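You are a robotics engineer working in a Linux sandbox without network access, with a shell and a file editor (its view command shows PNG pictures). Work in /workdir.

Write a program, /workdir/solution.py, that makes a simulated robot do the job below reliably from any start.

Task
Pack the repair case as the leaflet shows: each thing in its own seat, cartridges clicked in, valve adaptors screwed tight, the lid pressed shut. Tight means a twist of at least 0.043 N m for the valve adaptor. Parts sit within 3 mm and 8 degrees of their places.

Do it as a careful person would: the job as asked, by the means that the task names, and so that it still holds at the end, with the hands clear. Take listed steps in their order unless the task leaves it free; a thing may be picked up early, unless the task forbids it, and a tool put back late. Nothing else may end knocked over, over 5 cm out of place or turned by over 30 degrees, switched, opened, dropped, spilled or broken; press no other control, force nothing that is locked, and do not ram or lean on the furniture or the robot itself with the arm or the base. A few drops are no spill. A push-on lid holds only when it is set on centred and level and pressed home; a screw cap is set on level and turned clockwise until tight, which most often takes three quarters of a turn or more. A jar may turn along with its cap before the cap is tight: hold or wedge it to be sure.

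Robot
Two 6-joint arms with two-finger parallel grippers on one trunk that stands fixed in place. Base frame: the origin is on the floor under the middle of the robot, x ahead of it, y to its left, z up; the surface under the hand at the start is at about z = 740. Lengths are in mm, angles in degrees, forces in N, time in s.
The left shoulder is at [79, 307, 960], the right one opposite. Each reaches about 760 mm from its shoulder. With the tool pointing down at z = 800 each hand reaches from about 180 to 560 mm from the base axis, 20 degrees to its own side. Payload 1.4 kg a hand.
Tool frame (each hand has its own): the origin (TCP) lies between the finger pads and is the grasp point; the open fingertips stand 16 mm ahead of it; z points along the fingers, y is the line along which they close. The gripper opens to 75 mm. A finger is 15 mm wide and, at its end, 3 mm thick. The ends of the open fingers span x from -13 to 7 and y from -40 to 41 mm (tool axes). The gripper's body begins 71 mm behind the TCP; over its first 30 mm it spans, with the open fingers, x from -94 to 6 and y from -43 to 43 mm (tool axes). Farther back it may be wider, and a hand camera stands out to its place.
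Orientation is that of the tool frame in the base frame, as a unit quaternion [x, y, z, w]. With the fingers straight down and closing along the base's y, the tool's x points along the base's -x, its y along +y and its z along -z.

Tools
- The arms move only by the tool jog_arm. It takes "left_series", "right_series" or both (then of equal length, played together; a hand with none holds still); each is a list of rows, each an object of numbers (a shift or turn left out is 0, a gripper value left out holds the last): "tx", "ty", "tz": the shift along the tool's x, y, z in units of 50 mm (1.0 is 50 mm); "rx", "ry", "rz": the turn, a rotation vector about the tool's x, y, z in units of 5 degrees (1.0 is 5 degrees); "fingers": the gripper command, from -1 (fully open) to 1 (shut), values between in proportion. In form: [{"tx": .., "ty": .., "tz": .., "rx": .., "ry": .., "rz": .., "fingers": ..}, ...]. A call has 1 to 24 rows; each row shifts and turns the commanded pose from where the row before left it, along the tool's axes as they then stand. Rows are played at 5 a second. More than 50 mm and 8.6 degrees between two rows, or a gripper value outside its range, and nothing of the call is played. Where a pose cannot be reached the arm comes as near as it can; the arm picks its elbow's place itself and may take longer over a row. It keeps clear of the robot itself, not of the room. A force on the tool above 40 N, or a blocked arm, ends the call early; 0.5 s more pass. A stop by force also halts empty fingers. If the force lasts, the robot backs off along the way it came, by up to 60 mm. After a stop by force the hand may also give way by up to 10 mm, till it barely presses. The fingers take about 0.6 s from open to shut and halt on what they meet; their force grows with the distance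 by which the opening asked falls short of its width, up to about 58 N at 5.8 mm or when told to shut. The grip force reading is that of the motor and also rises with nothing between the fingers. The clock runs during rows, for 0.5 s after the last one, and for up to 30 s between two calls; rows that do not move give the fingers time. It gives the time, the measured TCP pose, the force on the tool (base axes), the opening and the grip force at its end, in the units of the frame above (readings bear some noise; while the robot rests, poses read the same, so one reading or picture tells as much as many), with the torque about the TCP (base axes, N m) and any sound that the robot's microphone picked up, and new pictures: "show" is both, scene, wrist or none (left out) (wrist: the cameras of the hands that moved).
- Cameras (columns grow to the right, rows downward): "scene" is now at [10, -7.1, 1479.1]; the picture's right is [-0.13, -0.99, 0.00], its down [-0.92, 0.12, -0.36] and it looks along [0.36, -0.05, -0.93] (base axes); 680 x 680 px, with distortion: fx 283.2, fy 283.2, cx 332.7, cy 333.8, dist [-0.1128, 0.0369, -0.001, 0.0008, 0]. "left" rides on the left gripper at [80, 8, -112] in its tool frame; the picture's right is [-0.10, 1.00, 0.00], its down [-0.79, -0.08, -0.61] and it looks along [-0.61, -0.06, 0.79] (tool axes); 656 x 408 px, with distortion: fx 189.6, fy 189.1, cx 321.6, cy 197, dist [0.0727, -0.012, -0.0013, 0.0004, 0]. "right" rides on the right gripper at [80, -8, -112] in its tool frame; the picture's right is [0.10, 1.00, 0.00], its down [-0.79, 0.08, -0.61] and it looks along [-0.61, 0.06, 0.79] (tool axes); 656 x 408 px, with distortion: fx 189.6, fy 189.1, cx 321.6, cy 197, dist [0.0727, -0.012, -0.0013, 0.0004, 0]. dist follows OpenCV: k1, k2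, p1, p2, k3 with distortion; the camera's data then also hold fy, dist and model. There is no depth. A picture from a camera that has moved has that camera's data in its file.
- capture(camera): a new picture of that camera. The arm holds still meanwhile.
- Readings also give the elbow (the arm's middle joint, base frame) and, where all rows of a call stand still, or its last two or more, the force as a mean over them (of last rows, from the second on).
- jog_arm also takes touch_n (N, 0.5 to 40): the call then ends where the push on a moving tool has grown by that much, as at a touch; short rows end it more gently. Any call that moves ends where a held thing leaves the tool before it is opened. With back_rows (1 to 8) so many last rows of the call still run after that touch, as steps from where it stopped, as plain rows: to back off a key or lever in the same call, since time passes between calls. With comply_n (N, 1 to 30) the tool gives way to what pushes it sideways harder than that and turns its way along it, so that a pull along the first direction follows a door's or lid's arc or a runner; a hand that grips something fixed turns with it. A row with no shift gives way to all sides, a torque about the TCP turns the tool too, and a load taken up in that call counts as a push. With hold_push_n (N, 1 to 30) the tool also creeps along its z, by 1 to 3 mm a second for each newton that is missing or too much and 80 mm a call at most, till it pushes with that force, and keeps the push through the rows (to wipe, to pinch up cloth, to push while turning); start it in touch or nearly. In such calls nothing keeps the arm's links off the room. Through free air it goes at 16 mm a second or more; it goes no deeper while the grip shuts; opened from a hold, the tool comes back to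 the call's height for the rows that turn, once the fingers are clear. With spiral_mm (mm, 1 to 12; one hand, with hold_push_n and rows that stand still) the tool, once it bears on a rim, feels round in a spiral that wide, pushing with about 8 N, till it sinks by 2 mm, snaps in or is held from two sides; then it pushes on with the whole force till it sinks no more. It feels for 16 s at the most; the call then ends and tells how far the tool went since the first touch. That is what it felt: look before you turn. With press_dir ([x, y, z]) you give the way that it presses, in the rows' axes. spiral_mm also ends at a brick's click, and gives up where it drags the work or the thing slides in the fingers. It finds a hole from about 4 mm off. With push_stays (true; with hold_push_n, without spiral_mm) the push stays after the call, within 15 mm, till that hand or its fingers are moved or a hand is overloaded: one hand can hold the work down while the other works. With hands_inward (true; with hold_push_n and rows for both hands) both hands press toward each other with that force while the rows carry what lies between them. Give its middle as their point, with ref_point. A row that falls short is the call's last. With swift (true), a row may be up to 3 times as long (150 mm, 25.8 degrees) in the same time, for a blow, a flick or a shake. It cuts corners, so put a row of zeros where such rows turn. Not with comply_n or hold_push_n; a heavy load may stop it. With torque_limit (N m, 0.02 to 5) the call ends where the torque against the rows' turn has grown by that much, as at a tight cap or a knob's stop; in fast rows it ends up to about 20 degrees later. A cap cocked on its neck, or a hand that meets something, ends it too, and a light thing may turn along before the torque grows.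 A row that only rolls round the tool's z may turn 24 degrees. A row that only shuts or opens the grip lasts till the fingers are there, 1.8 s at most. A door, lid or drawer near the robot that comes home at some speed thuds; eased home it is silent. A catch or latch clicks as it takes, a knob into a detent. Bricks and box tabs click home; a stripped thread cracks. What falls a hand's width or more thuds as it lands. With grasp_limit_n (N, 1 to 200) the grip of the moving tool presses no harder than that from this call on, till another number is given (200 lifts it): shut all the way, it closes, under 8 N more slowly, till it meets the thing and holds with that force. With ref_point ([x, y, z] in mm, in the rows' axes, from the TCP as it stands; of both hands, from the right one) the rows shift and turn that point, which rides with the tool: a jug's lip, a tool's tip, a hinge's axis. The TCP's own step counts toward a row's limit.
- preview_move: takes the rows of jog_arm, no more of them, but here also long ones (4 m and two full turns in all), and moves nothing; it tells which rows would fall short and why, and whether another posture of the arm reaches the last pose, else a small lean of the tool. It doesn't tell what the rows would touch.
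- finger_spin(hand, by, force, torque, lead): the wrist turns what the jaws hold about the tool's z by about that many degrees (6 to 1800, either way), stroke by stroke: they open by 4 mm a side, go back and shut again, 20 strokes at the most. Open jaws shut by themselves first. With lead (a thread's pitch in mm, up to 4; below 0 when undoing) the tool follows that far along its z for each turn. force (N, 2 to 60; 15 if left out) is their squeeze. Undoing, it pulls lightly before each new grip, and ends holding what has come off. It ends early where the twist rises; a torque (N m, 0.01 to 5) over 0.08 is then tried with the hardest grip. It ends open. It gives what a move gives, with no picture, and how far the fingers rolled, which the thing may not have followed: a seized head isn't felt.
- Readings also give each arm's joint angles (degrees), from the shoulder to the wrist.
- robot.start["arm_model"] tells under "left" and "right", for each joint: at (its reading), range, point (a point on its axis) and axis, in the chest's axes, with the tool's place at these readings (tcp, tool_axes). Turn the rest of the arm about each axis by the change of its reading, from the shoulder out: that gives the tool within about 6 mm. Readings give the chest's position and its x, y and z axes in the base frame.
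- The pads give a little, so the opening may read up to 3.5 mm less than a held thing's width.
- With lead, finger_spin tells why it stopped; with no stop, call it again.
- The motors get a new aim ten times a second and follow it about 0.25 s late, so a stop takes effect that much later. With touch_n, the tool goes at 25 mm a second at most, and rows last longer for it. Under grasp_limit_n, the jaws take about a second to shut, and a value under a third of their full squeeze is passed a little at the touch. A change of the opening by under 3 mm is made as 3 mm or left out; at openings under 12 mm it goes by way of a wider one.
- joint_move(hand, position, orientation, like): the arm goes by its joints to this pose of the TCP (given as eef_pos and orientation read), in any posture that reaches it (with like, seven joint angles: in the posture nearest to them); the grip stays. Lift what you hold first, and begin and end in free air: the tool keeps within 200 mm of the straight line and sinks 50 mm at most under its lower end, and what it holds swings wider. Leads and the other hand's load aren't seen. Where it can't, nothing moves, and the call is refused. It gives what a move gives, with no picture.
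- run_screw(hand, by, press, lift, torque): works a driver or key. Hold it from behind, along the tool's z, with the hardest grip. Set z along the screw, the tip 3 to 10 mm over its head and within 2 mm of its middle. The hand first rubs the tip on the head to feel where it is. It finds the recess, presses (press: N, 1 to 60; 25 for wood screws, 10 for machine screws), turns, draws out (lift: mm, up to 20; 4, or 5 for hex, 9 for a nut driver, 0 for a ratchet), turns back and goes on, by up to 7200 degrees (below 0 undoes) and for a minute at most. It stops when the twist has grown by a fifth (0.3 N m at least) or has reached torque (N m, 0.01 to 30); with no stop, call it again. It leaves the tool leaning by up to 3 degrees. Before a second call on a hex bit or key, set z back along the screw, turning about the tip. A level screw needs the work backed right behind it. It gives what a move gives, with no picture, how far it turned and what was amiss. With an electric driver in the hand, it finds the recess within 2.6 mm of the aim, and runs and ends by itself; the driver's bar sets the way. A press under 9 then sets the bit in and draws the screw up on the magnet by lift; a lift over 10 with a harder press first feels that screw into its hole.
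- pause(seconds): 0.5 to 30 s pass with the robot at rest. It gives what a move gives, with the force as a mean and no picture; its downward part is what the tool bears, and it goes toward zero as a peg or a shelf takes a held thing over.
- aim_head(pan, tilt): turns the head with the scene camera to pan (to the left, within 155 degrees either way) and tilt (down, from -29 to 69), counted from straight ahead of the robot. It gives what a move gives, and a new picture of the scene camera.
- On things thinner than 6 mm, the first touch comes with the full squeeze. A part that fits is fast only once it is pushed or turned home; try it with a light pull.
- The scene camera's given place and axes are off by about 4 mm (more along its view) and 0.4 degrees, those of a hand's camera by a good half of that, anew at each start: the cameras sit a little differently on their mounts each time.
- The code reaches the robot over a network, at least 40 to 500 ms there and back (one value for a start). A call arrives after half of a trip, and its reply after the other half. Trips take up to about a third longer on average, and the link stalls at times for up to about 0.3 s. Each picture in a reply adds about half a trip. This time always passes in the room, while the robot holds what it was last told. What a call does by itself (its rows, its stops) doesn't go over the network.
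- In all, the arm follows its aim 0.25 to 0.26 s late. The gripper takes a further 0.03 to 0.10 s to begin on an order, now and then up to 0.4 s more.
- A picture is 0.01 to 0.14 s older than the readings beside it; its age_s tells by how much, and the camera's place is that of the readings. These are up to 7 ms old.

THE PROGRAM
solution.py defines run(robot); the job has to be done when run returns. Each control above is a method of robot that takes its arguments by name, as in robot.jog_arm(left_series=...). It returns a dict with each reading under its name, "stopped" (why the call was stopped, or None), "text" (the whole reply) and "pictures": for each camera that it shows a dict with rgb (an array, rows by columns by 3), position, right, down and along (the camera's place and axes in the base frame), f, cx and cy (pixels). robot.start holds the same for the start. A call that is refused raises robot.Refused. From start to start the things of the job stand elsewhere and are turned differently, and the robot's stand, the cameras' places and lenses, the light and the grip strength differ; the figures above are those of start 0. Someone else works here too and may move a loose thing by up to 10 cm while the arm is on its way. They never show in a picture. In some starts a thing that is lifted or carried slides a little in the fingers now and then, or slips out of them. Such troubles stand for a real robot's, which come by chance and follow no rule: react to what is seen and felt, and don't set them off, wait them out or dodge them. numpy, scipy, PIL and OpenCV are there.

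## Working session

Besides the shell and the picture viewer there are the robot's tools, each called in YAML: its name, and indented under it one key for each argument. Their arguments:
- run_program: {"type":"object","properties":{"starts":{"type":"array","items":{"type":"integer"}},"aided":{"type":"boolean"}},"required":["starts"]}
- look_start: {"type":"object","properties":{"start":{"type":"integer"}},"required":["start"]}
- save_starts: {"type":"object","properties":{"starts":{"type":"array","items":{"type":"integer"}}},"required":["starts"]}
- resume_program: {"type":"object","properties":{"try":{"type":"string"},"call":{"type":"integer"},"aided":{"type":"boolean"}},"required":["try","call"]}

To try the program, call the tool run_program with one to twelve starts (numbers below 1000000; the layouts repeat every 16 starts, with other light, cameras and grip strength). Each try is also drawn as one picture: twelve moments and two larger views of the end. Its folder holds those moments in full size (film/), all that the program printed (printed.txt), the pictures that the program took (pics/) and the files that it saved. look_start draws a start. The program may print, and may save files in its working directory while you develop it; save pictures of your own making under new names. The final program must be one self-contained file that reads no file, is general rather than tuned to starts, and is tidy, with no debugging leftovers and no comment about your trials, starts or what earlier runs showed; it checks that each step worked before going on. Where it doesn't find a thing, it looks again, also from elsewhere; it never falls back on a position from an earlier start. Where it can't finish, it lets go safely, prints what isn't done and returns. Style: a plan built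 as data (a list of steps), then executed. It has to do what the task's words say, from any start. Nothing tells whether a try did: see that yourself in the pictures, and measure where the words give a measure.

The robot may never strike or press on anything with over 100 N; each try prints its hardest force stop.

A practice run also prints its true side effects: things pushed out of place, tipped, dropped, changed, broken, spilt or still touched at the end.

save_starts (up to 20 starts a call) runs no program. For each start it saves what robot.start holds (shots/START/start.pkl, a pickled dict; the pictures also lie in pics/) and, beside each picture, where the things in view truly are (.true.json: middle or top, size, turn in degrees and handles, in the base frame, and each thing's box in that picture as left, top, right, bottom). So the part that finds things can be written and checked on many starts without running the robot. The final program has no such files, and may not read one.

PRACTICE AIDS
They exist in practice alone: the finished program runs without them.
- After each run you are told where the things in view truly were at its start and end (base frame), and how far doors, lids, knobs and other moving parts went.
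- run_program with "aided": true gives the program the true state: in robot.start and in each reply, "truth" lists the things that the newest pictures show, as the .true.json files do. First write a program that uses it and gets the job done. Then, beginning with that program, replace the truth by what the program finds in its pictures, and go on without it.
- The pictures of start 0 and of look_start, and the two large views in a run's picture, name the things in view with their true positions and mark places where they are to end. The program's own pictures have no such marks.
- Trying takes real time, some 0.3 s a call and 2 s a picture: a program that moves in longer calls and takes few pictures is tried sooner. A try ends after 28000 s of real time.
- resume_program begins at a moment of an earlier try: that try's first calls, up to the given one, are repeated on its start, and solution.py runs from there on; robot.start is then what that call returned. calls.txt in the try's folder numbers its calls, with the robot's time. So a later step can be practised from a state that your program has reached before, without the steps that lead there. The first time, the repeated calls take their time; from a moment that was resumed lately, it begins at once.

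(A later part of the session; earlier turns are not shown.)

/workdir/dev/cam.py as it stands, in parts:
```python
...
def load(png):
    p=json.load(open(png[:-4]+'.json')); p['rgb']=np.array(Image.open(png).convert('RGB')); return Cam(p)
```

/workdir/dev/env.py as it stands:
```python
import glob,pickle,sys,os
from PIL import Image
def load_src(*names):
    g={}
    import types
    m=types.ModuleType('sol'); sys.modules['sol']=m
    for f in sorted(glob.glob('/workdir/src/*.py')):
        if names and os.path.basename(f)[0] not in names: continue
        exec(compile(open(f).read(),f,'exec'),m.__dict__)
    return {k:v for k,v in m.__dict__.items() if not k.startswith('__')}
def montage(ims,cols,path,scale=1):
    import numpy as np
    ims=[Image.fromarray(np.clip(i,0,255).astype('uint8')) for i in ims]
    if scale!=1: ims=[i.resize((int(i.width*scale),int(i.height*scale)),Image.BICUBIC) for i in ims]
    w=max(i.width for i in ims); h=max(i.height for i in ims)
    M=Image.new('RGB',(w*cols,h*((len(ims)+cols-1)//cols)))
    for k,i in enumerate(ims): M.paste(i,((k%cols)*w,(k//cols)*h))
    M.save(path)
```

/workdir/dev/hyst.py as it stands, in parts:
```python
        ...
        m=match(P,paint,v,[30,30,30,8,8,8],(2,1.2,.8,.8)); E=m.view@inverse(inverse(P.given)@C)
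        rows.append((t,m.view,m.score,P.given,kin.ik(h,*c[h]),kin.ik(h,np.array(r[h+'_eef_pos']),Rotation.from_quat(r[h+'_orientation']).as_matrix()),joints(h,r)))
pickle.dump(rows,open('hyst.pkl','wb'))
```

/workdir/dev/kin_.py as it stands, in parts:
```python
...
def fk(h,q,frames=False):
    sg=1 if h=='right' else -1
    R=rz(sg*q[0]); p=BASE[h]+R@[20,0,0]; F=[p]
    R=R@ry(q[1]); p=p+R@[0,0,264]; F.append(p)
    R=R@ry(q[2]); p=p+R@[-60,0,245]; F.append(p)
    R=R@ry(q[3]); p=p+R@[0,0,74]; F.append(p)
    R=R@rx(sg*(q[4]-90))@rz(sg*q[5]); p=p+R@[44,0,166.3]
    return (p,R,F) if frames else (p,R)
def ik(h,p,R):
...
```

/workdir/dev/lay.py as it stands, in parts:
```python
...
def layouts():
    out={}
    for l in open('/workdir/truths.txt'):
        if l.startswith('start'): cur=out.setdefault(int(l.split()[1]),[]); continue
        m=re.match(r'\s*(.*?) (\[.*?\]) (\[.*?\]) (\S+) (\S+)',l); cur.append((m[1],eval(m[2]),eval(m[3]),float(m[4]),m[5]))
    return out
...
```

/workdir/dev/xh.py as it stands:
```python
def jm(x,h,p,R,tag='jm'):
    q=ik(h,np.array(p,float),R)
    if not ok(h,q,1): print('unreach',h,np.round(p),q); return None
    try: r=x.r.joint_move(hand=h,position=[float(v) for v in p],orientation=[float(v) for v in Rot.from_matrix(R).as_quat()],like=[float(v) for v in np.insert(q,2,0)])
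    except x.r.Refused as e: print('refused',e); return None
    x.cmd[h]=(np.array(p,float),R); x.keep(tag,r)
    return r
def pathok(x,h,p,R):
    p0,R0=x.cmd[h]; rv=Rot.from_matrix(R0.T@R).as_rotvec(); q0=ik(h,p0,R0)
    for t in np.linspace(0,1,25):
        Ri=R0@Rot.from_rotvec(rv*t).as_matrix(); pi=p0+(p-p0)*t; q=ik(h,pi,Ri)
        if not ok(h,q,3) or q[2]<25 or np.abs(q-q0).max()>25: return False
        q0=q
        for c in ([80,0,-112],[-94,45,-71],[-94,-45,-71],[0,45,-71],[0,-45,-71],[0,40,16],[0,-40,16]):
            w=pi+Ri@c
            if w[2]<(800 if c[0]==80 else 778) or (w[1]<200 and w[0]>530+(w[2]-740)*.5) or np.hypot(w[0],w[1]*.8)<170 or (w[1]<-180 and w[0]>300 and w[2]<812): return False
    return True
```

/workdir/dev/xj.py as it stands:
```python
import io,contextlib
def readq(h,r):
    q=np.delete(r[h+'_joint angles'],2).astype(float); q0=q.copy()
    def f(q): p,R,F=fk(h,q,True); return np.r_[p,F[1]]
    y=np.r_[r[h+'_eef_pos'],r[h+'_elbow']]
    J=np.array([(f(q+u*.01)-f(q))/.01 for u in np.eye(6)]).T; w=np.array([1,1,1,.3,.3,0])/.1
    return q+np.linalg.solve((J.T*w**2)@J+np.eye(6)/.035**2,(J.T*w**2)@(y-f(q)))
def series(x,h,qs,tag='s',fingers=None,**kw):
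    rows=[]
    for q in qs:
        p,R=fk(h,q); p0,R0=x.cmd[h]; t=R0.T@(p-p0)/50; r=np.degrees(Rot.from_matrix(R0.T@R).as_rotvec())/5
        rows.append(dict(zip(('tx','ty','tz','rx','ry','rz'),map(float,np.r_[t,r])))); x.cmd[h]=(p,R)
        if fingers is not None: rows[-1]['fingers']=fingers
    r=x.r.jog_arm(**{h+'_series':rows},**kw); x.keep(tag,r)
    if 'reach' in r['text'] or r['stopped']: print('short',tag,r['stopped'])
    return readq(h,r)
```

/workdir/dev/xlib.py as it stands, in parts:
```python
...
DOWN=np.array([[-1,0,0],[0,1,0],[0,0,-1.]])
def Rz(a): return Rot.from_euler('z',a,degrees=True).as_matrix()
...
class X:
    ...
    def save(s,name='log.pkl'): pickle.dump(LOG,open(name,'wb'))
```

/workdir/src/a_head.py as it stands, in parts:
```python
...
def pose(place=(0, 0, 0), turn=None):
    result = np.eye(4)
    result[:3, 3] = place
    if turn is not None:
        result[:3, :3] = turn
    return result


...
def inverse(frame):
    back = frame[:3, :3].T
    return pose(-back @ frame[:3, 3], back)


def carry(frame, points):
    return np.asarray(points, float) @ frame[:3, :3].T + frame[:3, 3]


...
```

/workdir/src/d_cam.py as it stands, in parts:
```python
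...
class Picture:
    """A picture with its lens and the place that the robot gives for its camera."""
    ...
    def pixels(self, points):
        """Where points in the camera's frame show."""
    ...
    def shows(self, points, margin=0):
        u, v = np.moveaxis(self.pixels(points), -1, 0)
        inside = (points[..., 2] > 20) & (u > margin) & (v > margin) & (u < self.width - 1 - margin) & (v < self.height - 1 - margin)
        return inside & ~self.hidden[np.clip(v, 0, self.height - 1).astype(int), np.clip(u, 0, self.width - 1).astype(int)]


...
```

View /workdir/v/lay.png

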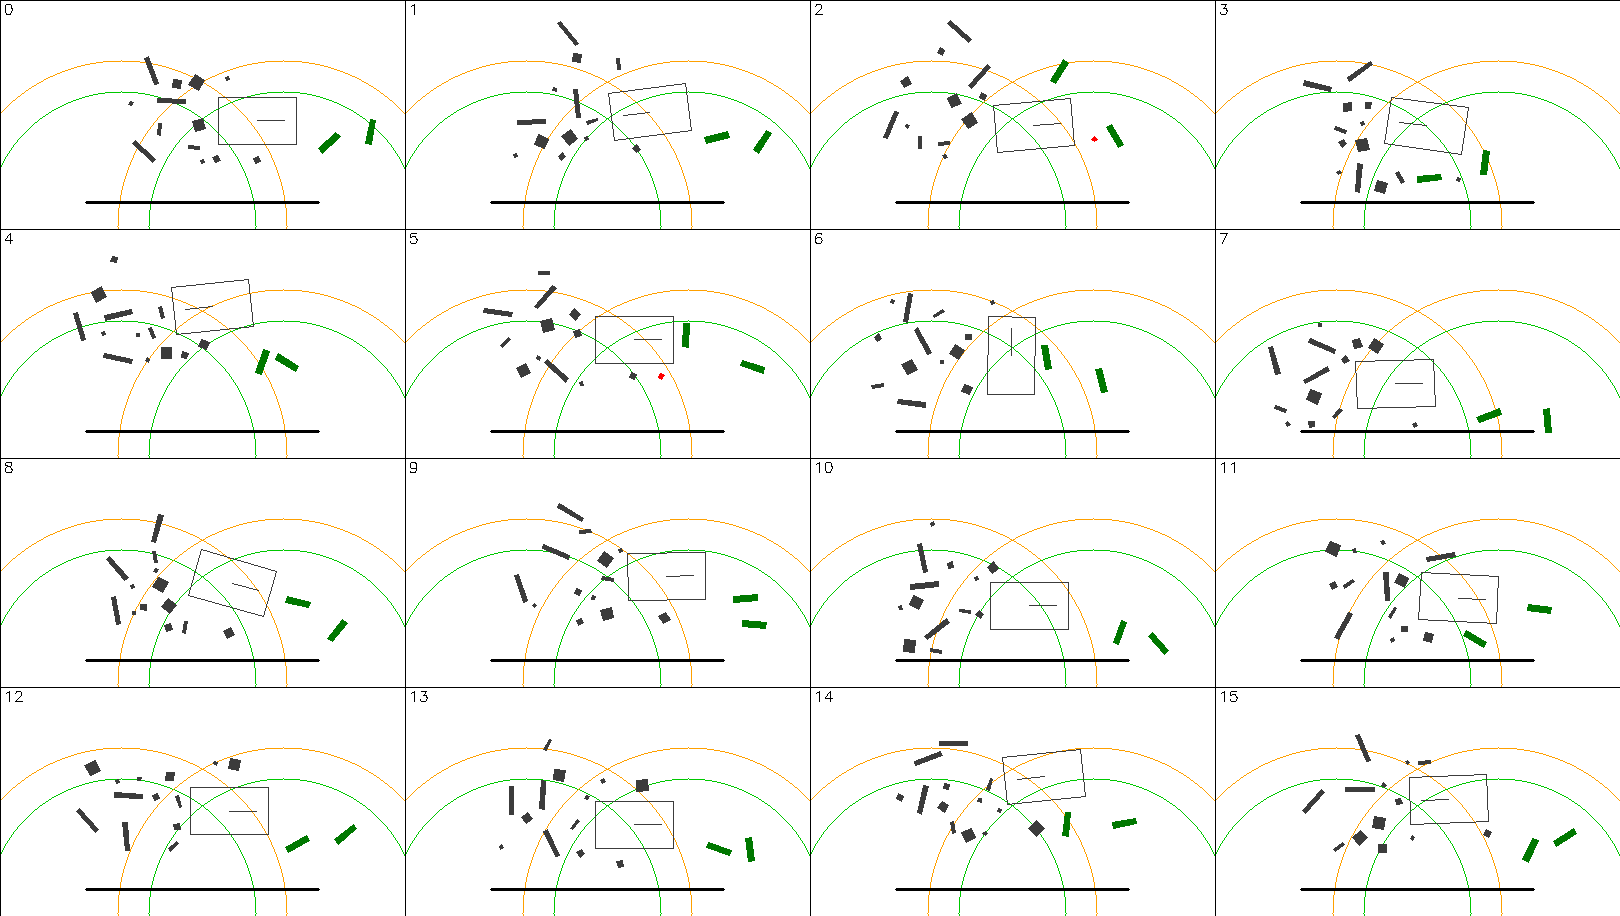

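View /workdir/v/lay2.png

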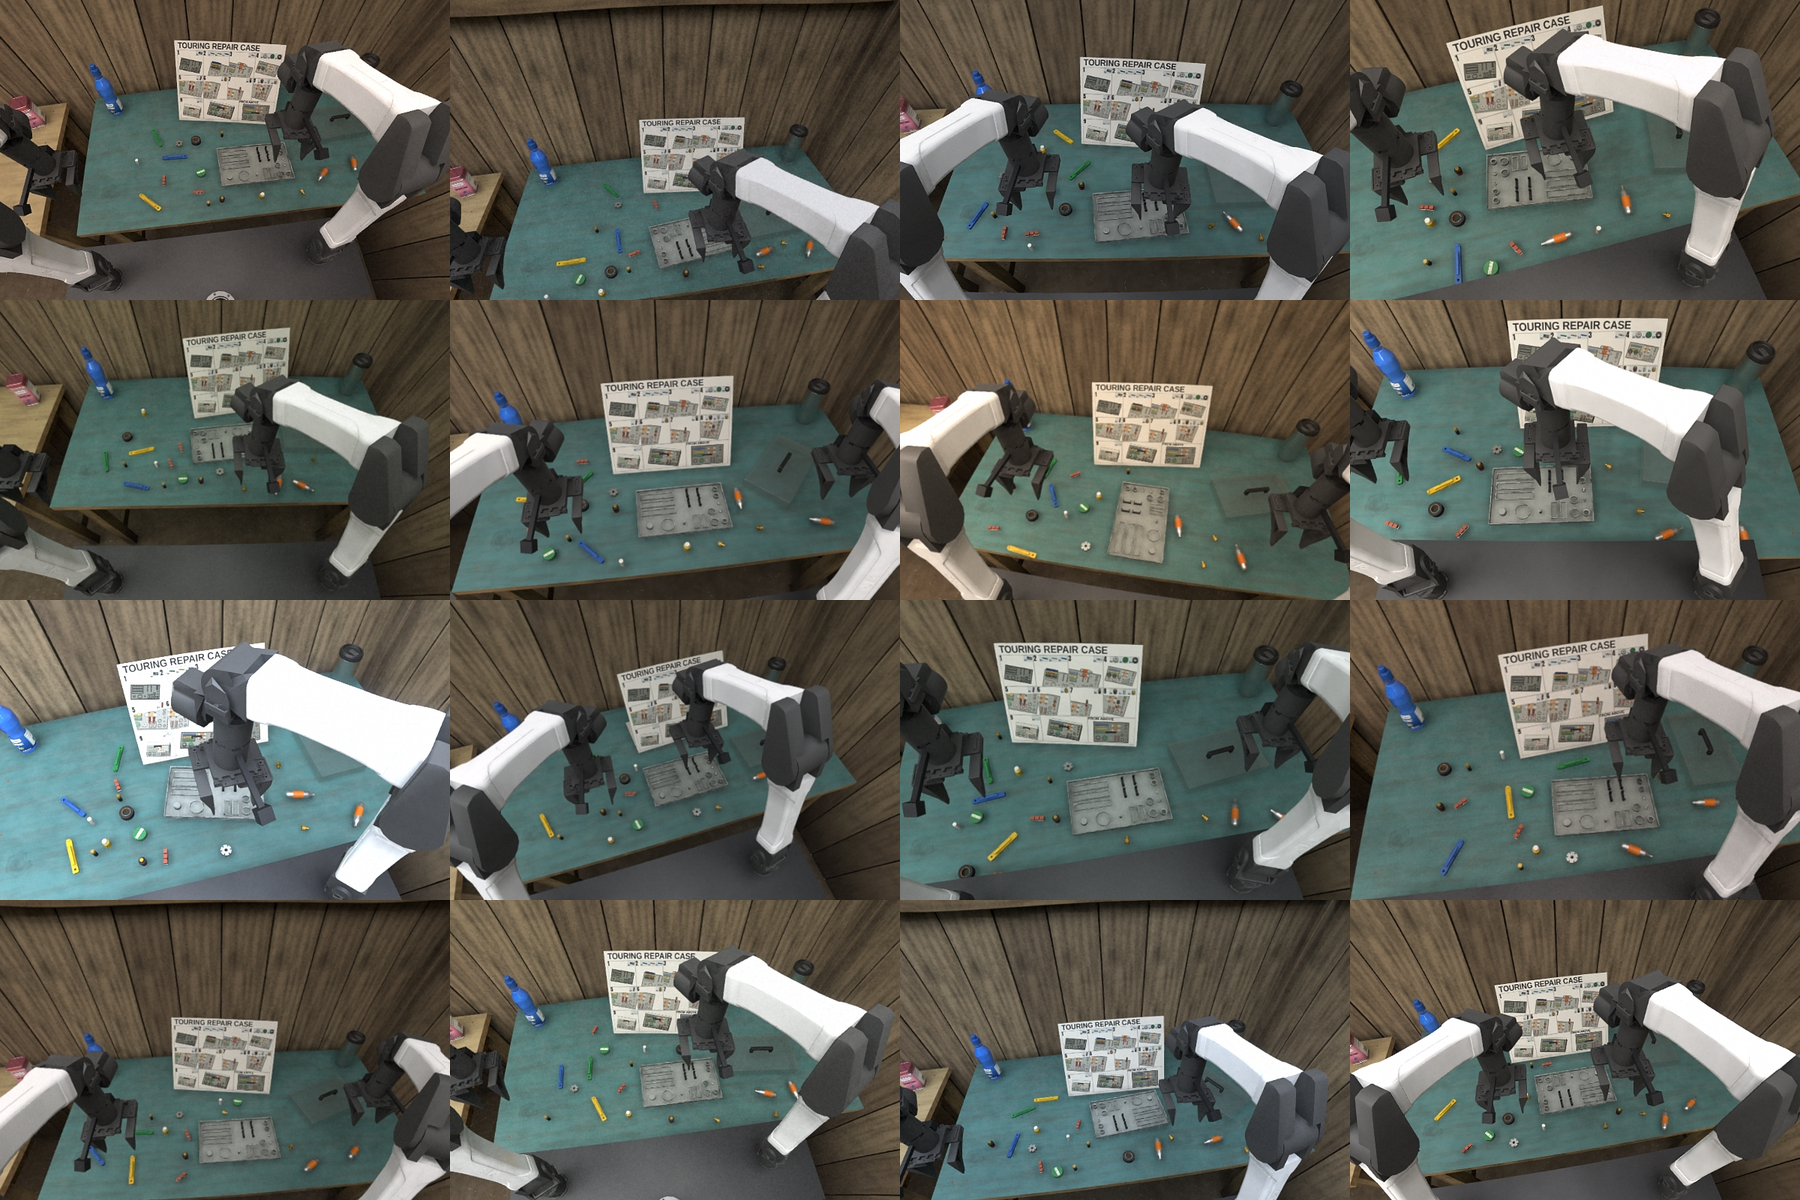

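```bash
cd /workdir
cd dev; cat > v1.py <<'EOF'
from env import *
import numpy as np
L=pickle.load(open('../runs/006_start7/log.pkl','rb'))
for i,(t,r,c) in enumerate(L):
    if r.get('pictures'): print(i,t,list(r['pictures']),r['left_width'],r['right_width'],end=' | ')
F=[r for t,r,c in L if t=='fing']
ims=[list(r['pictures'].values())[0]['rgb'][130:408,130:530] for r in F]
ims=[255*(i/255.)**.6 for i in ims]
montage([ims[0],ims[3],ims[6],ims[7]],2,'../v/a.png',2)
EOF
python3 v1.py
```

```text
0 start ['scene', 'right', 'left'] 75.1 75.1 | 3 part:lever:466,353,746 ['left'] 75.1 75.1 | 4 part:lever:466,353,746 ['left'] 75.1 75.1 | 5 part:lever:466,353,746 ['left'] 75.1 75.1 | 7 part:lever:358,374,746 ['left'] 75.1 75.1 | 8 part:lever:358,374,746 ['left'] 75.1 75.1 | 9 part:lever:358,374,746 ['left'] 75.1 75.1 | 11 part:lever:414,530,746 ['left'] 75.1 75.1 | 12 part:lever:414,530,746 ['left'] 75.1 75.1 | 13 part:lever:414,530,746 ['left'] 75.1 75.1 | 15 part:tape:279,383,748 ['left'] 75.1 75.1 | 16 part:tape:279,383,748 ['left'] 75.1 75.1 | 17 part:tape:279,383,748 ['left'] 75.1 75.1 | 19 part:tin:466,154,749 ['left'] 75.1 75.1 | 21 part:tin:466,154,749 ['left'] 75.1 75.1 | 22 part:tin:466,154,749 ['left'] 75.1 75.1 | 24 part:key:475,224,746 ['left'] 75.1 75.1 | 25 part:key:475,224,746 ['left'] 75.1 75.1 | 26 part:key:475,224,746 ['left'] 75.1 75.1 | 28 part:pad:217,297,747 ['left'] 75.1 75.1 | 30 part:pad:217,297,747 ['left'] 75.1 75.1 | 31 part:pad:217,297,747 ['left'] 75.1 75.1 | 34 part:glue:177,391,755 ['left'] 75.1 75.1 | 36 part:glue:177,391,755 ['left'] 75.1 75.1 | 38 part:glue:177,391,755 ['left'] 75.1 75.1 | 41 part:head:415,268,755 ['left'] 75.1 75.1 | 43 part:head:415,268,755 ['left'] 75.1 75.1 | 44 part:head:415,268,755 ['left'] 75.1 75.1 | 46 part:cell:178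,480,755 ['left'] 75.1 75.1 | 48 part:cell:178,480,755 ['left'] 75.1 75.1 | 50 part:cell:178,480,755 ['left'] 75.1 75.1 | 56 fing ['left'] 75.1 75.1 | 57 fing ['left'] 56.0 75.1 | 58 fing ['left'] 38.0 75.1 | 59 fing ['left'] 26.1 75.1 | 60 fing ['left'] 15.1 75.1 | 61 fing ['left'] 8.1 75.1 | 62 fing ['left'] 0.0 75.1 | 66 part:cart:209,-265,751 ['right'] 74.8 75.1 | 68 part:cart:209,-265,751 ['right'] 74.8 75.1 | 70 part:cart:209,-265,751 ['right'] 74.8 75.1 | 73 part:adaptor:275,-197,747 ['right'] 74.8 75.1 | 75 part:adaptor:275,-197,747 ['right'] 74.8 75.1 | 77 part:adaptor:275,-197,747 ['right'] 74.8 75.1 | 79 part:adaptor:418,-113,747 ['right'] 74.8 75.1 | 80 part:adaptor:418,-113,747 ['right'] 74.8 75.1 | 81 part:adaptor:418,-113,747 ['right'] 74.8 75.1 | 83 part:handle:421,-354,795 ['right'] 74.8 75.1 | 84 part:handle:421,-354,795 ['right'] 74.8 75.1 | 85 part:handle:421,-354,795 ['right'] 74.8 75.1 | 86 part:handle:421,-354,795 ['right'] 74.8 75.1 | 88 part:lid:421,-354,770 ['right'] 74.8 75.1 | 89 part:lid:421,-354,770 ['right'] 74.8 75.1 | 90 part:lid:421,-354,770 ['right'] 74.8 75.1 | 91 part:lid:421,-354,770 ['right'] 74.8 75.1 | 96 fing ['right'] 74.8 75.1 | 97 fing ['right'] 74.8 56.0 | 98 fing ['right'] 74.8 38.0 | 99 fing ['right'] 74.8 26.1 | 100 fing ['right'] 74.8 15.1 | 101 fing ['right'] 74.8 8.1 | 102 fing ['right'] 74.8 0.0 | 104 go ['right'] 74.8 0.0 | 105 drag ['right'] 74.8 0.0 | 106 drag ['right'] 74.8 0.0 | 107 drag ['right'] 74.8 0.0 | 108 drag ['right'] 74.8 0.0 | 109 drag ['right'] 74.8 0.0 | 110 drag ['right'] 74.8 0.0 | 
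```

View /workdir/v/a.png

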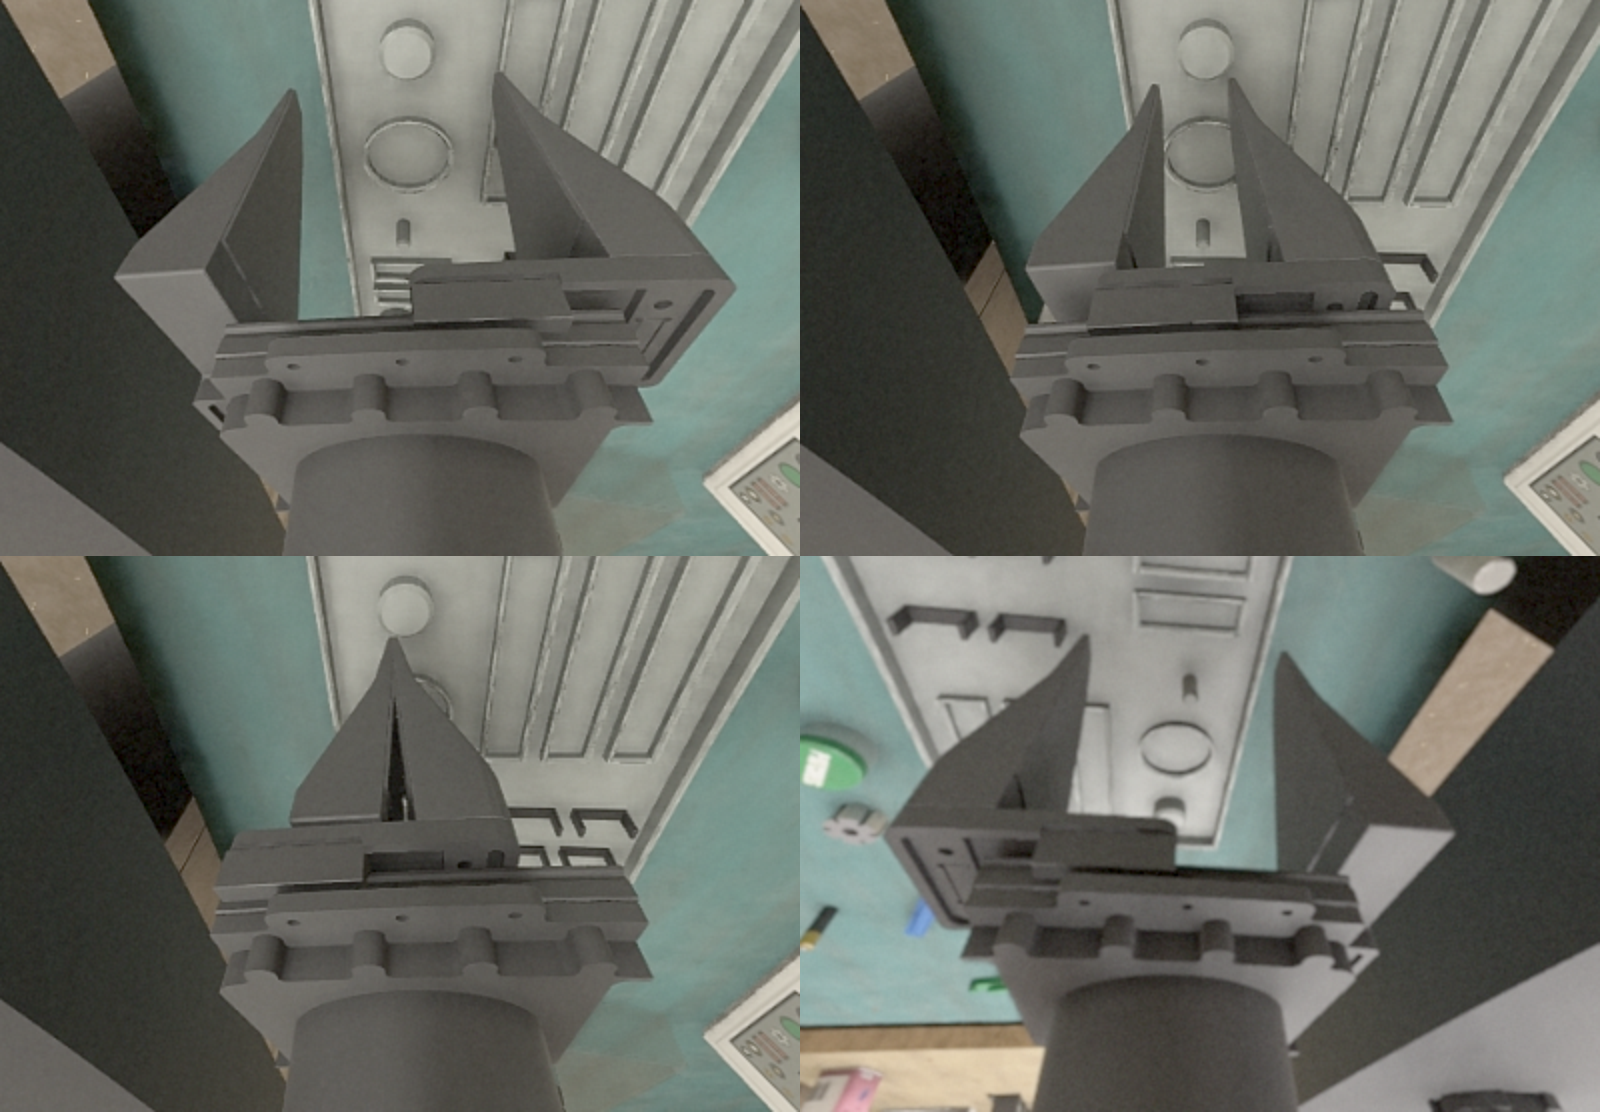

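```bash
cd /workdir/dev; cat > v2.py <<'EOF'
from env import *
globals().update(load_src('a','b','d','e'))
L=pickle.load(open('../runs/006_start7/log.pkl','rb'))
def tool(r,h): return pose(r[h+'_eef_pos'],Rotation.from_quat(r[h+'_orientation']).as_matrix())
ims=[]
for i,h in((56,'left'),(96,'right')):
    r=L[i][1]; P=Picture(r['pictures'][h]); M=inverse(tool(r,h))@P.given; print(h,M.round(3), {k:v for k,v in r['pictures'][h].items() if k!='rgb'})
    for sg in(-1,1):
        z,x=np.mgrid[-75:25:1/6,-70:30:1/4]; z,x=np.mgrid[-75:25:1/5,-60:20:1/5]
        pts=np.stack([x,0*x+sg*37.5,z],-1); uv=P.pixels(carry(inverse(M),pts)).astype('f4')
        im=cv2.remap(255*(P.rgb/255)**.5,uv,None,cv2.INTER_CUBIC)
        for t in range(-60,20,10): cv2.line(im,((t+60)*5,0),((t+60)*5,8),(255,0,0)); cv2.putText(im,str(t),((t+60)*5,20),0,.35,(255,255,0))
        for t in range(-70,25,10): cv2.line(im,(0,(t+75)*5),(8,(t+75)*5),(255,0,0)); cv2.putText(im,str(t),(10,(t+75)*5),0,.35,(255,255,0))
        for a in range(-60,20,10):
            for b in range(-70,25,10): cv2.circle(im,((a+60)*5,(b+75)*5),1,(255,255,0),-1)
        cv2.circle(im,(300,375),3,(255,0,0),1)
        ims.append(im)
montage(ims,4,'../v/a.png',1)
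EOF
python3 v2.py
```

```text
left [[-9.70000e-02 -7.87000e-01 -6.09000e-01  7.90690e+01]
 [ 9.95000e-01 -7.60000e-02 -6.10000e-02  7.46900e+00]
 [ 1.00000e-03 -6.12000e-01  7.91000e-01 -1.12863e+02]
 [ 0.00000e+00  0.00000e+00  0.00000e+00  1.00000e+00]] {'position': array([275.4, 238.1, 894.7]), 'right': array([ 0.9958, -0.0903, -0.0141]), 'down': array([-0.0639, -0.7981,  0.5992]), 'along': array([-0.0654, -0.5958, -0.8005]), 'f': 189.6, 'cx': 321.6, 'cy': 197.0, 'fy': 189.1, 'dist': array([ 0.0727, -0.012 , -0.0013,  0.0004,  0.    ]), 'model': 'radial', 'age_s': 0.088}
right [[ 9.80000e-02 -7.86000e-01 -6.10000e-01  7.99790e+01]
 [ 9.95000e-01  7.70000e-02  6.10000e-02 -9.03500e+00]
 [-1.00000e-03 -6.13000e-01  7.90000e-01 -1.11771e+02]
 [ 0.00000e+00  0.00000e+00  0.00000e+00  1.00000e+00]] {'position': array([281.1, -23.2, 901.8]), 'right': array([-0.9939, -0.1094, -0.0186]), 'down': array([-0.0972,  0.7774,  0.6214]), 'along': array([-0.0535,  0.6194, -0.7833]), 'f': 189.6, 'cx': 321.6, 'cy': 197.0, 'fy': 189.1, 'dist': array([ 0.0727, -0.012 , -0.0013,  0.0004,  0.    ]), 'model': 'radial', 'age_s': 0.081}
```

View /workdir/v/a.png

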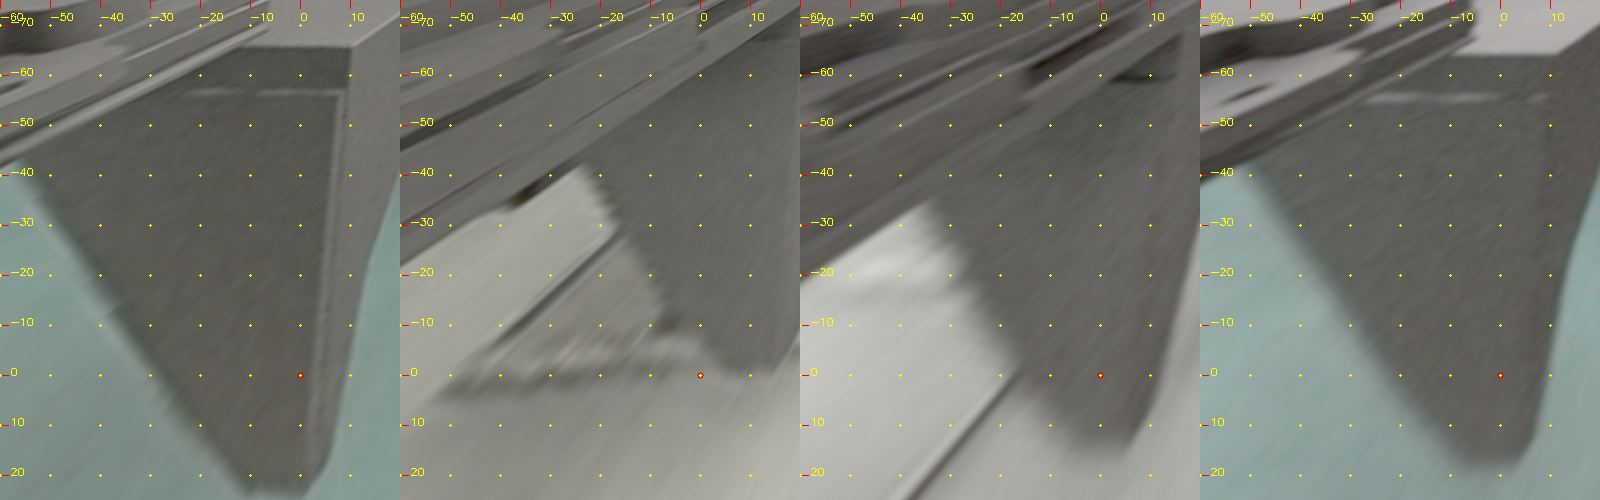

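```bash
cd /workdir; cat > dev/x7.py <<'EOF'
def run(robot):
    x=X(robot); rng=np.random.default_rng(0); out=[]
    try:
        for h,o,p,R in(('right','left',[400,-84,850.],Rz(20)@DOWN),('left','right',[500,200,850.],Rz(70)@DOWN)):
            sg=1 if o=='left' else -1
            jm(x,o,[150,520*sg,1000],Rz(50*sg)@DOWN)
            p=np.array(p); jm(x,h,p+[0,0,40],R); q0=ik(h,p,R); q=series(x,h,[q0]*3)
            up=ik(h,p+[0,0,10],R)-q0; print(h,q0,up)
            for name,D,n in(('s1',[1.5,3.8,2.5,2,2,2.2],1),('s3',[1.5,3.8,2.5,2,2,2.2],3),('s6',[1.5,3.8,2.5,2,2,2.2],6),('b3',[2.5,6,4,3,3,3],3),('b6',[2.5,6,4,3,3,3],6)):
                D=np.array(D)*np.where(np.abs(up)>.01,np.sign(up),1)
                for i in range(14):
                    c=q0+rng.uniform(-.3,.3,6)
                    qa=series(x,h,[c+D/2,c+D])
                    q1=series(x,h,[c+D*(1-k/n) for k in range(1,n+1)])
                    q2=series(x,h,[c]*4) if i<5 else q1
                    out.append((h,name,D,c,qa,q1,q2))
    finally: x.save(); pickle.dump(out,open('out.pkl','wb'))
EOF
cat dev/xlib.py dev/kin_.py dev/xh.py dev/xj.py dev/x7.py > solution.py
```

```text
(no output)
```

run_program:
  starts: [26]
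  aided: true

```text
start 26: the program ran to its end; ended at 395 s after 336 calls; force stops 0; side effects: none; picture: runs/009_start26/film.png
truly, at the start (base frame, mm): repair case middle [353.0, -64.0, 751.0], turned -90.0 degrees; tyre lever middle [428.0, 326.0, 746.0], turned -84.0 degrees; tyre lever middle [266.0, 280.0, 746.0], turned -51.0 degrees; tyre lever middle [529.0, 334.0, 746.0], turned -168.0 degrees; rim tape middle [204.0, 382.0, 748.0], turned -95.0 degrees; patch tin middle [365.0, 357.0, 749.0], turned -117.0 degrees; round spoke key middle [494.0, 72.0, 746.0], turned 40.0 degrees; brake pad middle [185.0, 284.0, 747.0], turned 173.0 degrees; brake pad middle [333.0, 176.0, 747.0], turned 174.0 degrees; glue pot middle [503.0, 230.0, 755.0], turned 12.0 degrees; marking chalk middle [345.0, 415.0, 755.0], turned -171.0 degrees; inflator head middle [321.0, 121.0, 755.0], turned -131.0 degrees; lamp cell middle [453.0, 132.0, 755.0], turned 108.0 degrees; lamp cell middle [656.0, 297.0, 755.0], turned -153.0 degrees; gas cartridge middle [253.0, -398.0, 751.0], turned -20.0 degrees; gas cartridge middle [212.0, -541.0, 751.0], turned 42.0 degrees
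truly, at the end (base frame, mm): repair case middle [353.0, -64.0, 751.0], turned -90.0 degrees; tyre lever middle [428.0, 326.0, 746.0], turned -84.0 degrees; tyre lever middle [266.0, 280.0, 746.0], turned -51.0 degrees; tyre lever middle [529.0, 334.0, 746.0], turned -168.0 degrees; rim tape middle [204.0, 382.0, 748.0], turned -95.0 degrees; patch tin middle [365.0, 357.0, 749.0], turned -117.0 degrees; round spoke key middle [494.0, 72.0, 746.0], turned 40.0 degrees; brake pad middle [185.0, 284.0, 747.0], turned 173.0 degrees; brake pad middle [333.0, 176.0, 747.0], turned 174.0 degrees; glue pot middle [503.0, 230.0, 755.0], turned 12.0 degrees; marking chalk middle [345.0, 415.0, 755.0], turned -171.0 degrees; inflator head middle [321.0, 121.0, 755.0], turned -131.0 degrees; lamp cell middle [453.0, 132.0, 755.0], turned 108.0 degrees; lamp cell middle [656.0, 297.0, 755.0], turned -153.0 degrees; gas cartridge middle [253.0, -398.0, 751.0], turned -20.0 degrees; gas cartridge middle [212.0, -541.0, 751.0], turned 42.0 degrees
right [31.21068939 43.3673816  74.53310586 62.09951253 90.         11.21068939] [ 0.         -0.57094622 -1.34289285  1.91383907  0.          0.        ]
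left [ 7.34464352 46.59640744 68.85325955 64.55033301 90.         77.34464352] [ 0.         -0.49683744 -1.43218049  1.92901794  0.          0.        ]
```

```bash
cd /workdir/dev; cat > an8.py <<'EOF'
import pickle,numpy as np,sys
from kin_ import *
np.set_printoptions(precision=2,suppress=True,linewidth=190)
out=pickle.load(open('../runs/009_start26/out.pkl','rb'))
for h in('right','left'):
  for name in('s1','s3','s6','b3','b6'):
    S=[o for o in out if o[0]==h and o[1]==name]
    E=np.array([(o[5]-o[3])*np.sign(o[2]) for o in S]); C=np.array([(o[6]-o[5])*np.sign(o[2]) for o in S[:5]]); A=np.array([(o[3]+o[2]-o[4])*np.sign(o[2]) for o in S])
    P=np.array([fk(h,o[5])[0]-fk(h,o[3])[0] for o in S])
    print(h[0],name,'lag',E.mean(0),'sd',E.std(0),'creep',C.mean(0),'xyz sd',P.std(0),'uplag',A.mean(0))
EOF
python3 an8.py
```

```text
r s1 lag [0.68 1.38 0.98 0.88 0.85 0.97] sd [0.23 0.23 0.58 0.3  0.07 0.19] creep [-0.13 -0.14 -0.27 -0.34 -0.09 -0.16] xyz sd [2.02 1.59 2.2 ] uplag [0.44 2.27 0.78 0.62 0.83 0.95]
r s3 lag [0.49 1.61 0.44 0.56 0.8  0.89] sd [0.13 0.31 0.41 0.19 0.1  0.11] creep [-0.11 -0.1  -0.12 -0.17 -0.11 -0.18] xyz sd [1.21 0.99 1.21] uplag [0.48 1.89 1.45 0.87 0.82 1.03]
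r s6 lag [0.5  1.76 0.12 0.33 0.76 0.88] sd [0.11 0.28 0.38 0.19 0.07 0.11] creep [-0.1  -0.03 -0.06 -0.15 -0.09 -0.12] xyz sd [0.97 0.65 0.9 ] uplag [0.5  1.71 1.36 1.05 0.83 0.99]
r b3 lag [0.29 1.35 0.03 0.64 0.84 0.96] sd [0.2  0.24 0.55 0.38 0.13 0.2 ] creep [-0.03 -0.01 -0.05 -0.38 -0.26 -0.14] xyz sd [1.1  1.48 1.07] uplag [0.45 1.47 1.21 1.15 1.04 1.16]
r b6 lag [0.39 1.36 0.73 0.8  0.77 0.94] sd [0.12 0.2  0.31 0.21 0.07 0.16] creep [-0.06 -0.1  -0.05 -0.14 -0.17 -0.14] xyz sd [0.71 1.07 0.67] uplag [0.5  1.7  1.03 1.02 1.01 1.23]
l s1 lag [0.47 1.4  1.13 1.06 0.81 0.92] sd [0.19 0.22 0.45 0.27 0.07 0.18] creep [-0.14 -0.21 -0.15 -0.14 -0.18 -0.22] xyz sd [1.37 1.39 2.22] uplag [0.36 2.26 0.56 0.48 0.67 0.82]
l s3 lag [0.46 1.38 0.86 0.86 0.8  0.95] sd [0.14 0.38 0.75 0.36 0.09 0.09] creep [-0.07 -0.14 -0.05 -0.06 -0.18 -0.18] xyz sd [1.79 1.07 1.21] uplag [0.34 2.13 0.96 0.72 0.67 0.79]
l s6 lag [0.47 1.29 0.74 0.71 0.84 0.95] sd [0.08 0.18 0.35 0.19 0.07 0.07] creep [-0.09 -0.08 -0.05 -0.05 -0.1  -0.16] xyz sd [0.96 0.64 1.32] uplag [0.34 2.19 0.9  0.7  0.68 0.75]
l b3 lag [0.46 0.85 0.95 1.05 0.92 1.09] sd [0.18 0.42 0.69 0.34 0.11 0.17] creep [-0.01 -0.01 -0.07 -0.36 -0.24 -0.16] xyz sd [1.78 1.64 1.27] uplag [0.15 2.2  0.43 0.92 0.91 0.89]
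l b6 lag [0.49 1.15 0.91 0.95 0.9  1.05] sd [0.11 0.22 0.38 0.25 0.09 0.1 ] creep [-0.09 -0.02 -0.15 -0.24 -0.27 -0.22] xyz sd [0.76 0.77 0.93] uplag [0.23 2.25 0.59 1.04 0.81 0.96]
```

```bash
cd /workdir
cat > src/a_head.py <<'EOF'
"""Pack the touring repair case as its leaflet shows.

The head camera finds the things on the bench. A hand camera then measures each thing, and the
case, by matching a drawing of it to the picture. The joints are steered one by one against their
friction. Lengths are in mm, angles in degrees, and a pose is a 4 x 4 matrix.
"""
import itertools
import math
from dataclasses import dataclass, field

import cv2
import numpy as np
from scipy.optimize import least_squares
from scipy.spatial.transform import Rotation

BENCH_Z = 740.0


class Trouble(Exception):
    """A step did not go as it should."""


# ---------------------------------------------------------------- poses

def pose(place=(0, 0, 0), turn=None):
    result = np.zeros(np.shape(place)[:-1] + (4, 4)) + np.eye(4)
    result[..., :3, 3] = place
    if turn is not None:
        result[..., :3, :3] = turn
    return result


def shift(x=0.0, y=0.0, z=0.0):
    return pose(np.stack(np.broadcast_arrays(x, y, z), -1))


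def turn_in_plane(angle, i, j):
    result = np.zeros(np.shape(angle) + (4, 4)) + np.eye(4)
    c, s = np.cos(np.radians(angle)), np.sin(np.radians(angle))
    result[..., i, i], result[..., i, j], result[..., j, i], result[..., j, j] = c, -s, s, c
    return result


def turn_x(angle):
    return turn_in_plane(angle, 1, 2)


def turn_y(angle):
    return turn_in_plane(angle, 2, 0)


def turn_z(angle):
    return turn_in_plane(angle, 0, 1)


def inverse(frame):
    return np.linalg.inv(frame)


def carry(frame, points):
    """Points in the frame's parent; a stack of frames takes a list of points."""
    turned = np.asarray(points, float) @ np.swapaxes(frame[..., :3, :3], -1, -2)
    return turned + (frame[:3, 3] if frame.ndim == 2 else frame[..., None, :3, 3])


def from_six(six):
    """The pose of a shift and a rotation vector."""
    return pose(six[:3], cv2.Rodrigues(np.radians(np.asarray(six[3:6], float)))[0])


def to_six(frame):
    turn = Rotation.from_matrix(frame[..., :3, :3]).as_rotvec()
    return np.concatenate([frame[..., :3, 3], np.degrees(turn)], -1)


def between(first, second, share):
    """The pose at a share of the straight way from one pose to another."""
    return first @ from_six(to_six(inverse(first) @ second) * share)


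def angle_of(y, x):
    return np.degrees(np.arctan2(y, x))


def yaw_of(frame, axis=0):
    return angle_of(frame[..., 1, axis], frame[..., 0, axis])


def lean_of(frame):
    """How far the z axis stands from upright."""
    return np.degrees(np.arccos(np.clip(frame[..., 2, 2], -1, 1)))


def wrapped(angle, period=360.0):
    return (angle + period / 2) % period - period / 2


def norm(vectors):
    return np.linalg.norm(vectors, axis=-1)


EOF
cat > src/c_kin.py <<'EOF'
# ---------------------------------------------------------------- the arms' build

SIGNS = {"left": -1, "right": 1}
JOINT_RANGE = np.array([[-148, -88, 16, -88, 2, -118], [173, 118, 175, 88, 178, 118]], float)
UPPER_ARM, FOREARM, WRIST_LINK = 264.0, (-60.0, 0.0, 245.0), 74.0
TCP_FROM_WRIST = np.array([44.0, 0.0, 166.3])
DOWN = turn_y(180)


def arm_base(side):
    return np.array([60.0, -300.0 * SIGNS[side], 960.0])


def elbow_pose(side, joints):
    turned = pose(arm_base(side)) @ turn_z(SIGNS[side] * joints[..., 0])
    return turned @ shift(20) @ turn_y(joints[..., 1]) @ shift(z=UPPER_ARM)


def tool_pose(side, joints):
    sign = SIGNS[side]
    wrist = elbow_pose(side, joints) @ turn_y(joints[..., 2]) @ pose(FOREARM) @ turn_y(joints[..., 3])
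    hand = shift(z=WRIST_LINK) @ turn_x(sign * (joints[..., 4] - 90)) @ turn_z(sign * joints[..., 5])
    return wrist @ hand @ pose(TCP_FROM_WRIST)


def joints_for(side, tool):
    """The joint angles for tool poses. A pose that is too far off gets a straight elbow."""
    sign = SIGNS[side]
    x, y, z = np.moveaxis((tool @ pose(-TCP_FROM_WRIST))[..., :3, 3] - arm_base(side), -1, 0)
    heading = angle_of(y, x)
    seen = turn_z(-heading) @ tool
    pitch = angle_of(seen[..., 0, 2], seen[..., 2, 2]) % 360
    swing = -np.degrees(np.arcsin(np.clip(seen[..., 1, 2], -1, 1)))
    roll = yaw_of(turn_x(-swing) @ turn_y(-pitch) @ seen)
    out = np.hypot(x, y) - 20 - WRIST_LINK * np.sin(np.radians(pitch))
    up = z - WRIST_LINK * np.cos(np.radians(pitch))
    forearm = norm(FOREARM)
    bend = np.arccos(np.clip((out ** 2 + up ** 2 - UPPER_ARM ** 2 - forearm ** 2) / (2 * UPPER_ARM * forearm), -1, 1))
    shoulder = angle_of(out, up) - angle_of(forearm * np.sin(bend), UPPER_ARM + forearm * np.cos(bend))
    elbow = np.degrees(bend) - angle_of(FOREARM[0], FOREARM[2])
    return np.stack([sign * heading, shoulder, elbow, pitch - shoulder - elbow, 90 + sign * swing, sign * roll], -1)


def joint_room(joints):
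    """How far the nearest joint is from an end of its range."""
    return np.minimum(joints - JOINT_RANGE[0], JOINT_RANGE[1] - joints).min(-1)


def leverage(side, joints, point=(0, 0, 0)):
    """How a point of the tool shifts, and how the tool turns, for a degree of each joint: a 6 x 6 matrix."""
    here, nudged = (tool_pose(side, angles) @ pose(point) for angles in (joints, joints + 0.01 * np.eye(6)))
    return np.hstack([nudged[:, :3, 3] - here[:3, 3], to_six(nudged @ inverse(here))[:, 3:]]).T / 0.01


def read_joints(side, reply):
    """The joint readings, with their rounding undone by the places of the tool and the elbow."""
    def places(angles):
        return np.concatenate([tool_pose(side, angles)[..., :3, 3], elbow_pose(side, angles)[..., :3, 3]], -1)

    joints = np.delete(np.array(reply[side + "_joint angles"], float), 2)
    slope = (places(joints + 0.01 * np.eye(6)) - places(joints)).T / 0.01
    miss = np.concatenate([reply[side + "_eef_pos"], reply[side + "_elbow"]]) - places(joints)
    weighted = slope.T * [100, 100, 100, 9, 9, 0]
    return joints + np.linalg.solve(weighted @ slope + 800 * np.eye(6), weighted @ miss)


EOF
cd dev; cat > t1.py <<'EOF'
from env import *
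globals().update(load_src('a','b','c','d','e'))
import kin_
rng=np.random.default_rng(0)
for h in('left','right'):
    q=np.array([20,40,80,50,90,0])+rng.uniform(-30,30,(5,6)); T=tool_pose(h,q)
    print(np.abs(joints_for(h,T)-q).max(), np.abs(T[0,:3,3]-kin_.fk(h,q[0])[0]).max())
L=pickle.load(open('../runs/009_start26/log.pkl','rb'))
for h,sl in(('right',slice(5,160)),('left',slice(175,330))):
    E=np.array([np.array(r[h+'_eef_pos'])-tool_pose(h,read_joints(h,r))[:3,3] for t,r,c in L[sl]]); print(E.mean(0),E.std(0))
    E=np.array([np.array(r[h+'_eef_pos'])-tool_pose(h,np.delete(r[h+'_joint angles'],2))[:3,3] for t,r,c in L[sl]]); print(E.mean(0),E.std(0))
M={'left':[],'right':[]}
for s in range(16):
    r=pickle.load(open(f'../shots/{s}/start.pkl','rb'))
    for h in M:
        M[h].append(inverse(tool_pose(h,read_joints(h,r)))@Picture(r['pictures'][h]).given)
for h in M:
    S=to_six(inverse(M[h][0])@np.array(M[h])); print(h,(M[h][0]@from_six(S.mean(0))).round(3),S.std(0).round(2))
L=pickle.load(open('../runs/005_start7/log.pkl','rb'))
for h in M:
    A=np.array([inverse(tool_pose(h,read_joints(h,r)))@Picture(r['pictures'][h]).given for t,r,c in L if h in r.get('pictures',{})]); S=to_six(inverse(A[0])@A); print(h,(A[0]@from_six(S.mean(0))).round(3),S.std(0).round(2))
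EOF
python3 t1.py
```

```text
1.2079226507921703e-13 0.0
5.684341886080802e-14 0.0
[-0.00148088 -0.0016813   0.00428733] [0.03717437 0.03577227 0.03421067]
[-0.0005089  -0.00061601  0.02858284] [0.238532   0.25030025 0.22728796]
[0.00212711 0.00049609 0.00024197] [0.04063609 0.03094141 0.02874362]
[ 0.00891528 -0.00371678 -0.0053121 ] [0.23281213 0.26354438 0.24633845]
left [[-9.70000e-02 -7.87000e-01 -6.09000e-01  7.94660e+01]
 [ 9.95000e-01 -7.70000e-02 -5.90000e-02  7.74000e+00]
 [-0.00000e+00 -6.12000e-01  7.91000e-01 -1.12951e+02]
 [ 0.00000e+00  0.00000e+00  0.00000e+00  1.00000e+00]] [0.5  0.38 0.36 0.07 0.05 0.05]
right [[ 9.80000e-02 -7.87000e-01 -6.09000e-01  7.96120e+01]
 [ 9.95000e-01  7.70000e-02  6.00000e-02 -7.69400e+00]
 [-0.00000e+00 -6.12000e-01  7.91000e-01 -1.11739e+02]
 [ 0.00000e+00  0.00000e+00  0.00000e+00  1.00000e+00]] [0.84 0.73 0.52 0.08 0.07 0.05]
left [[-9.70000e-02 -7.87000e-01 -6.09000e-01  7.95400e+01]
 [ 9.95000e-01 -7.80000e-02 -5.90000e-02  7.37200e+00]
 [-1.00000e-03 -6.12000e-01  7.91000e-01 -1.12892e+02]
 [ 0.00000e+00  0.00000e+00  0.00000e+00  1.00000e+00]] [0.42 0.45 0.53 0.04 0.04 0.04]
right [[ 9.80000e-02 -7.87000e-01 -6.10000e-01  7.98400e+01]
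 [ 9.95000e-01  7.70000e-02  6.00000e-02 -8.48000e+00]
 [ 0.00000e+00 -6.13000e-01  7.90000e-01 -1.11793e+02]
 [ 0.00000e+00  0.00000e+00  0.00000e+00  1.00000e+00]] [0.57 0.48 0.66 0.04 0.04 0.04]
```

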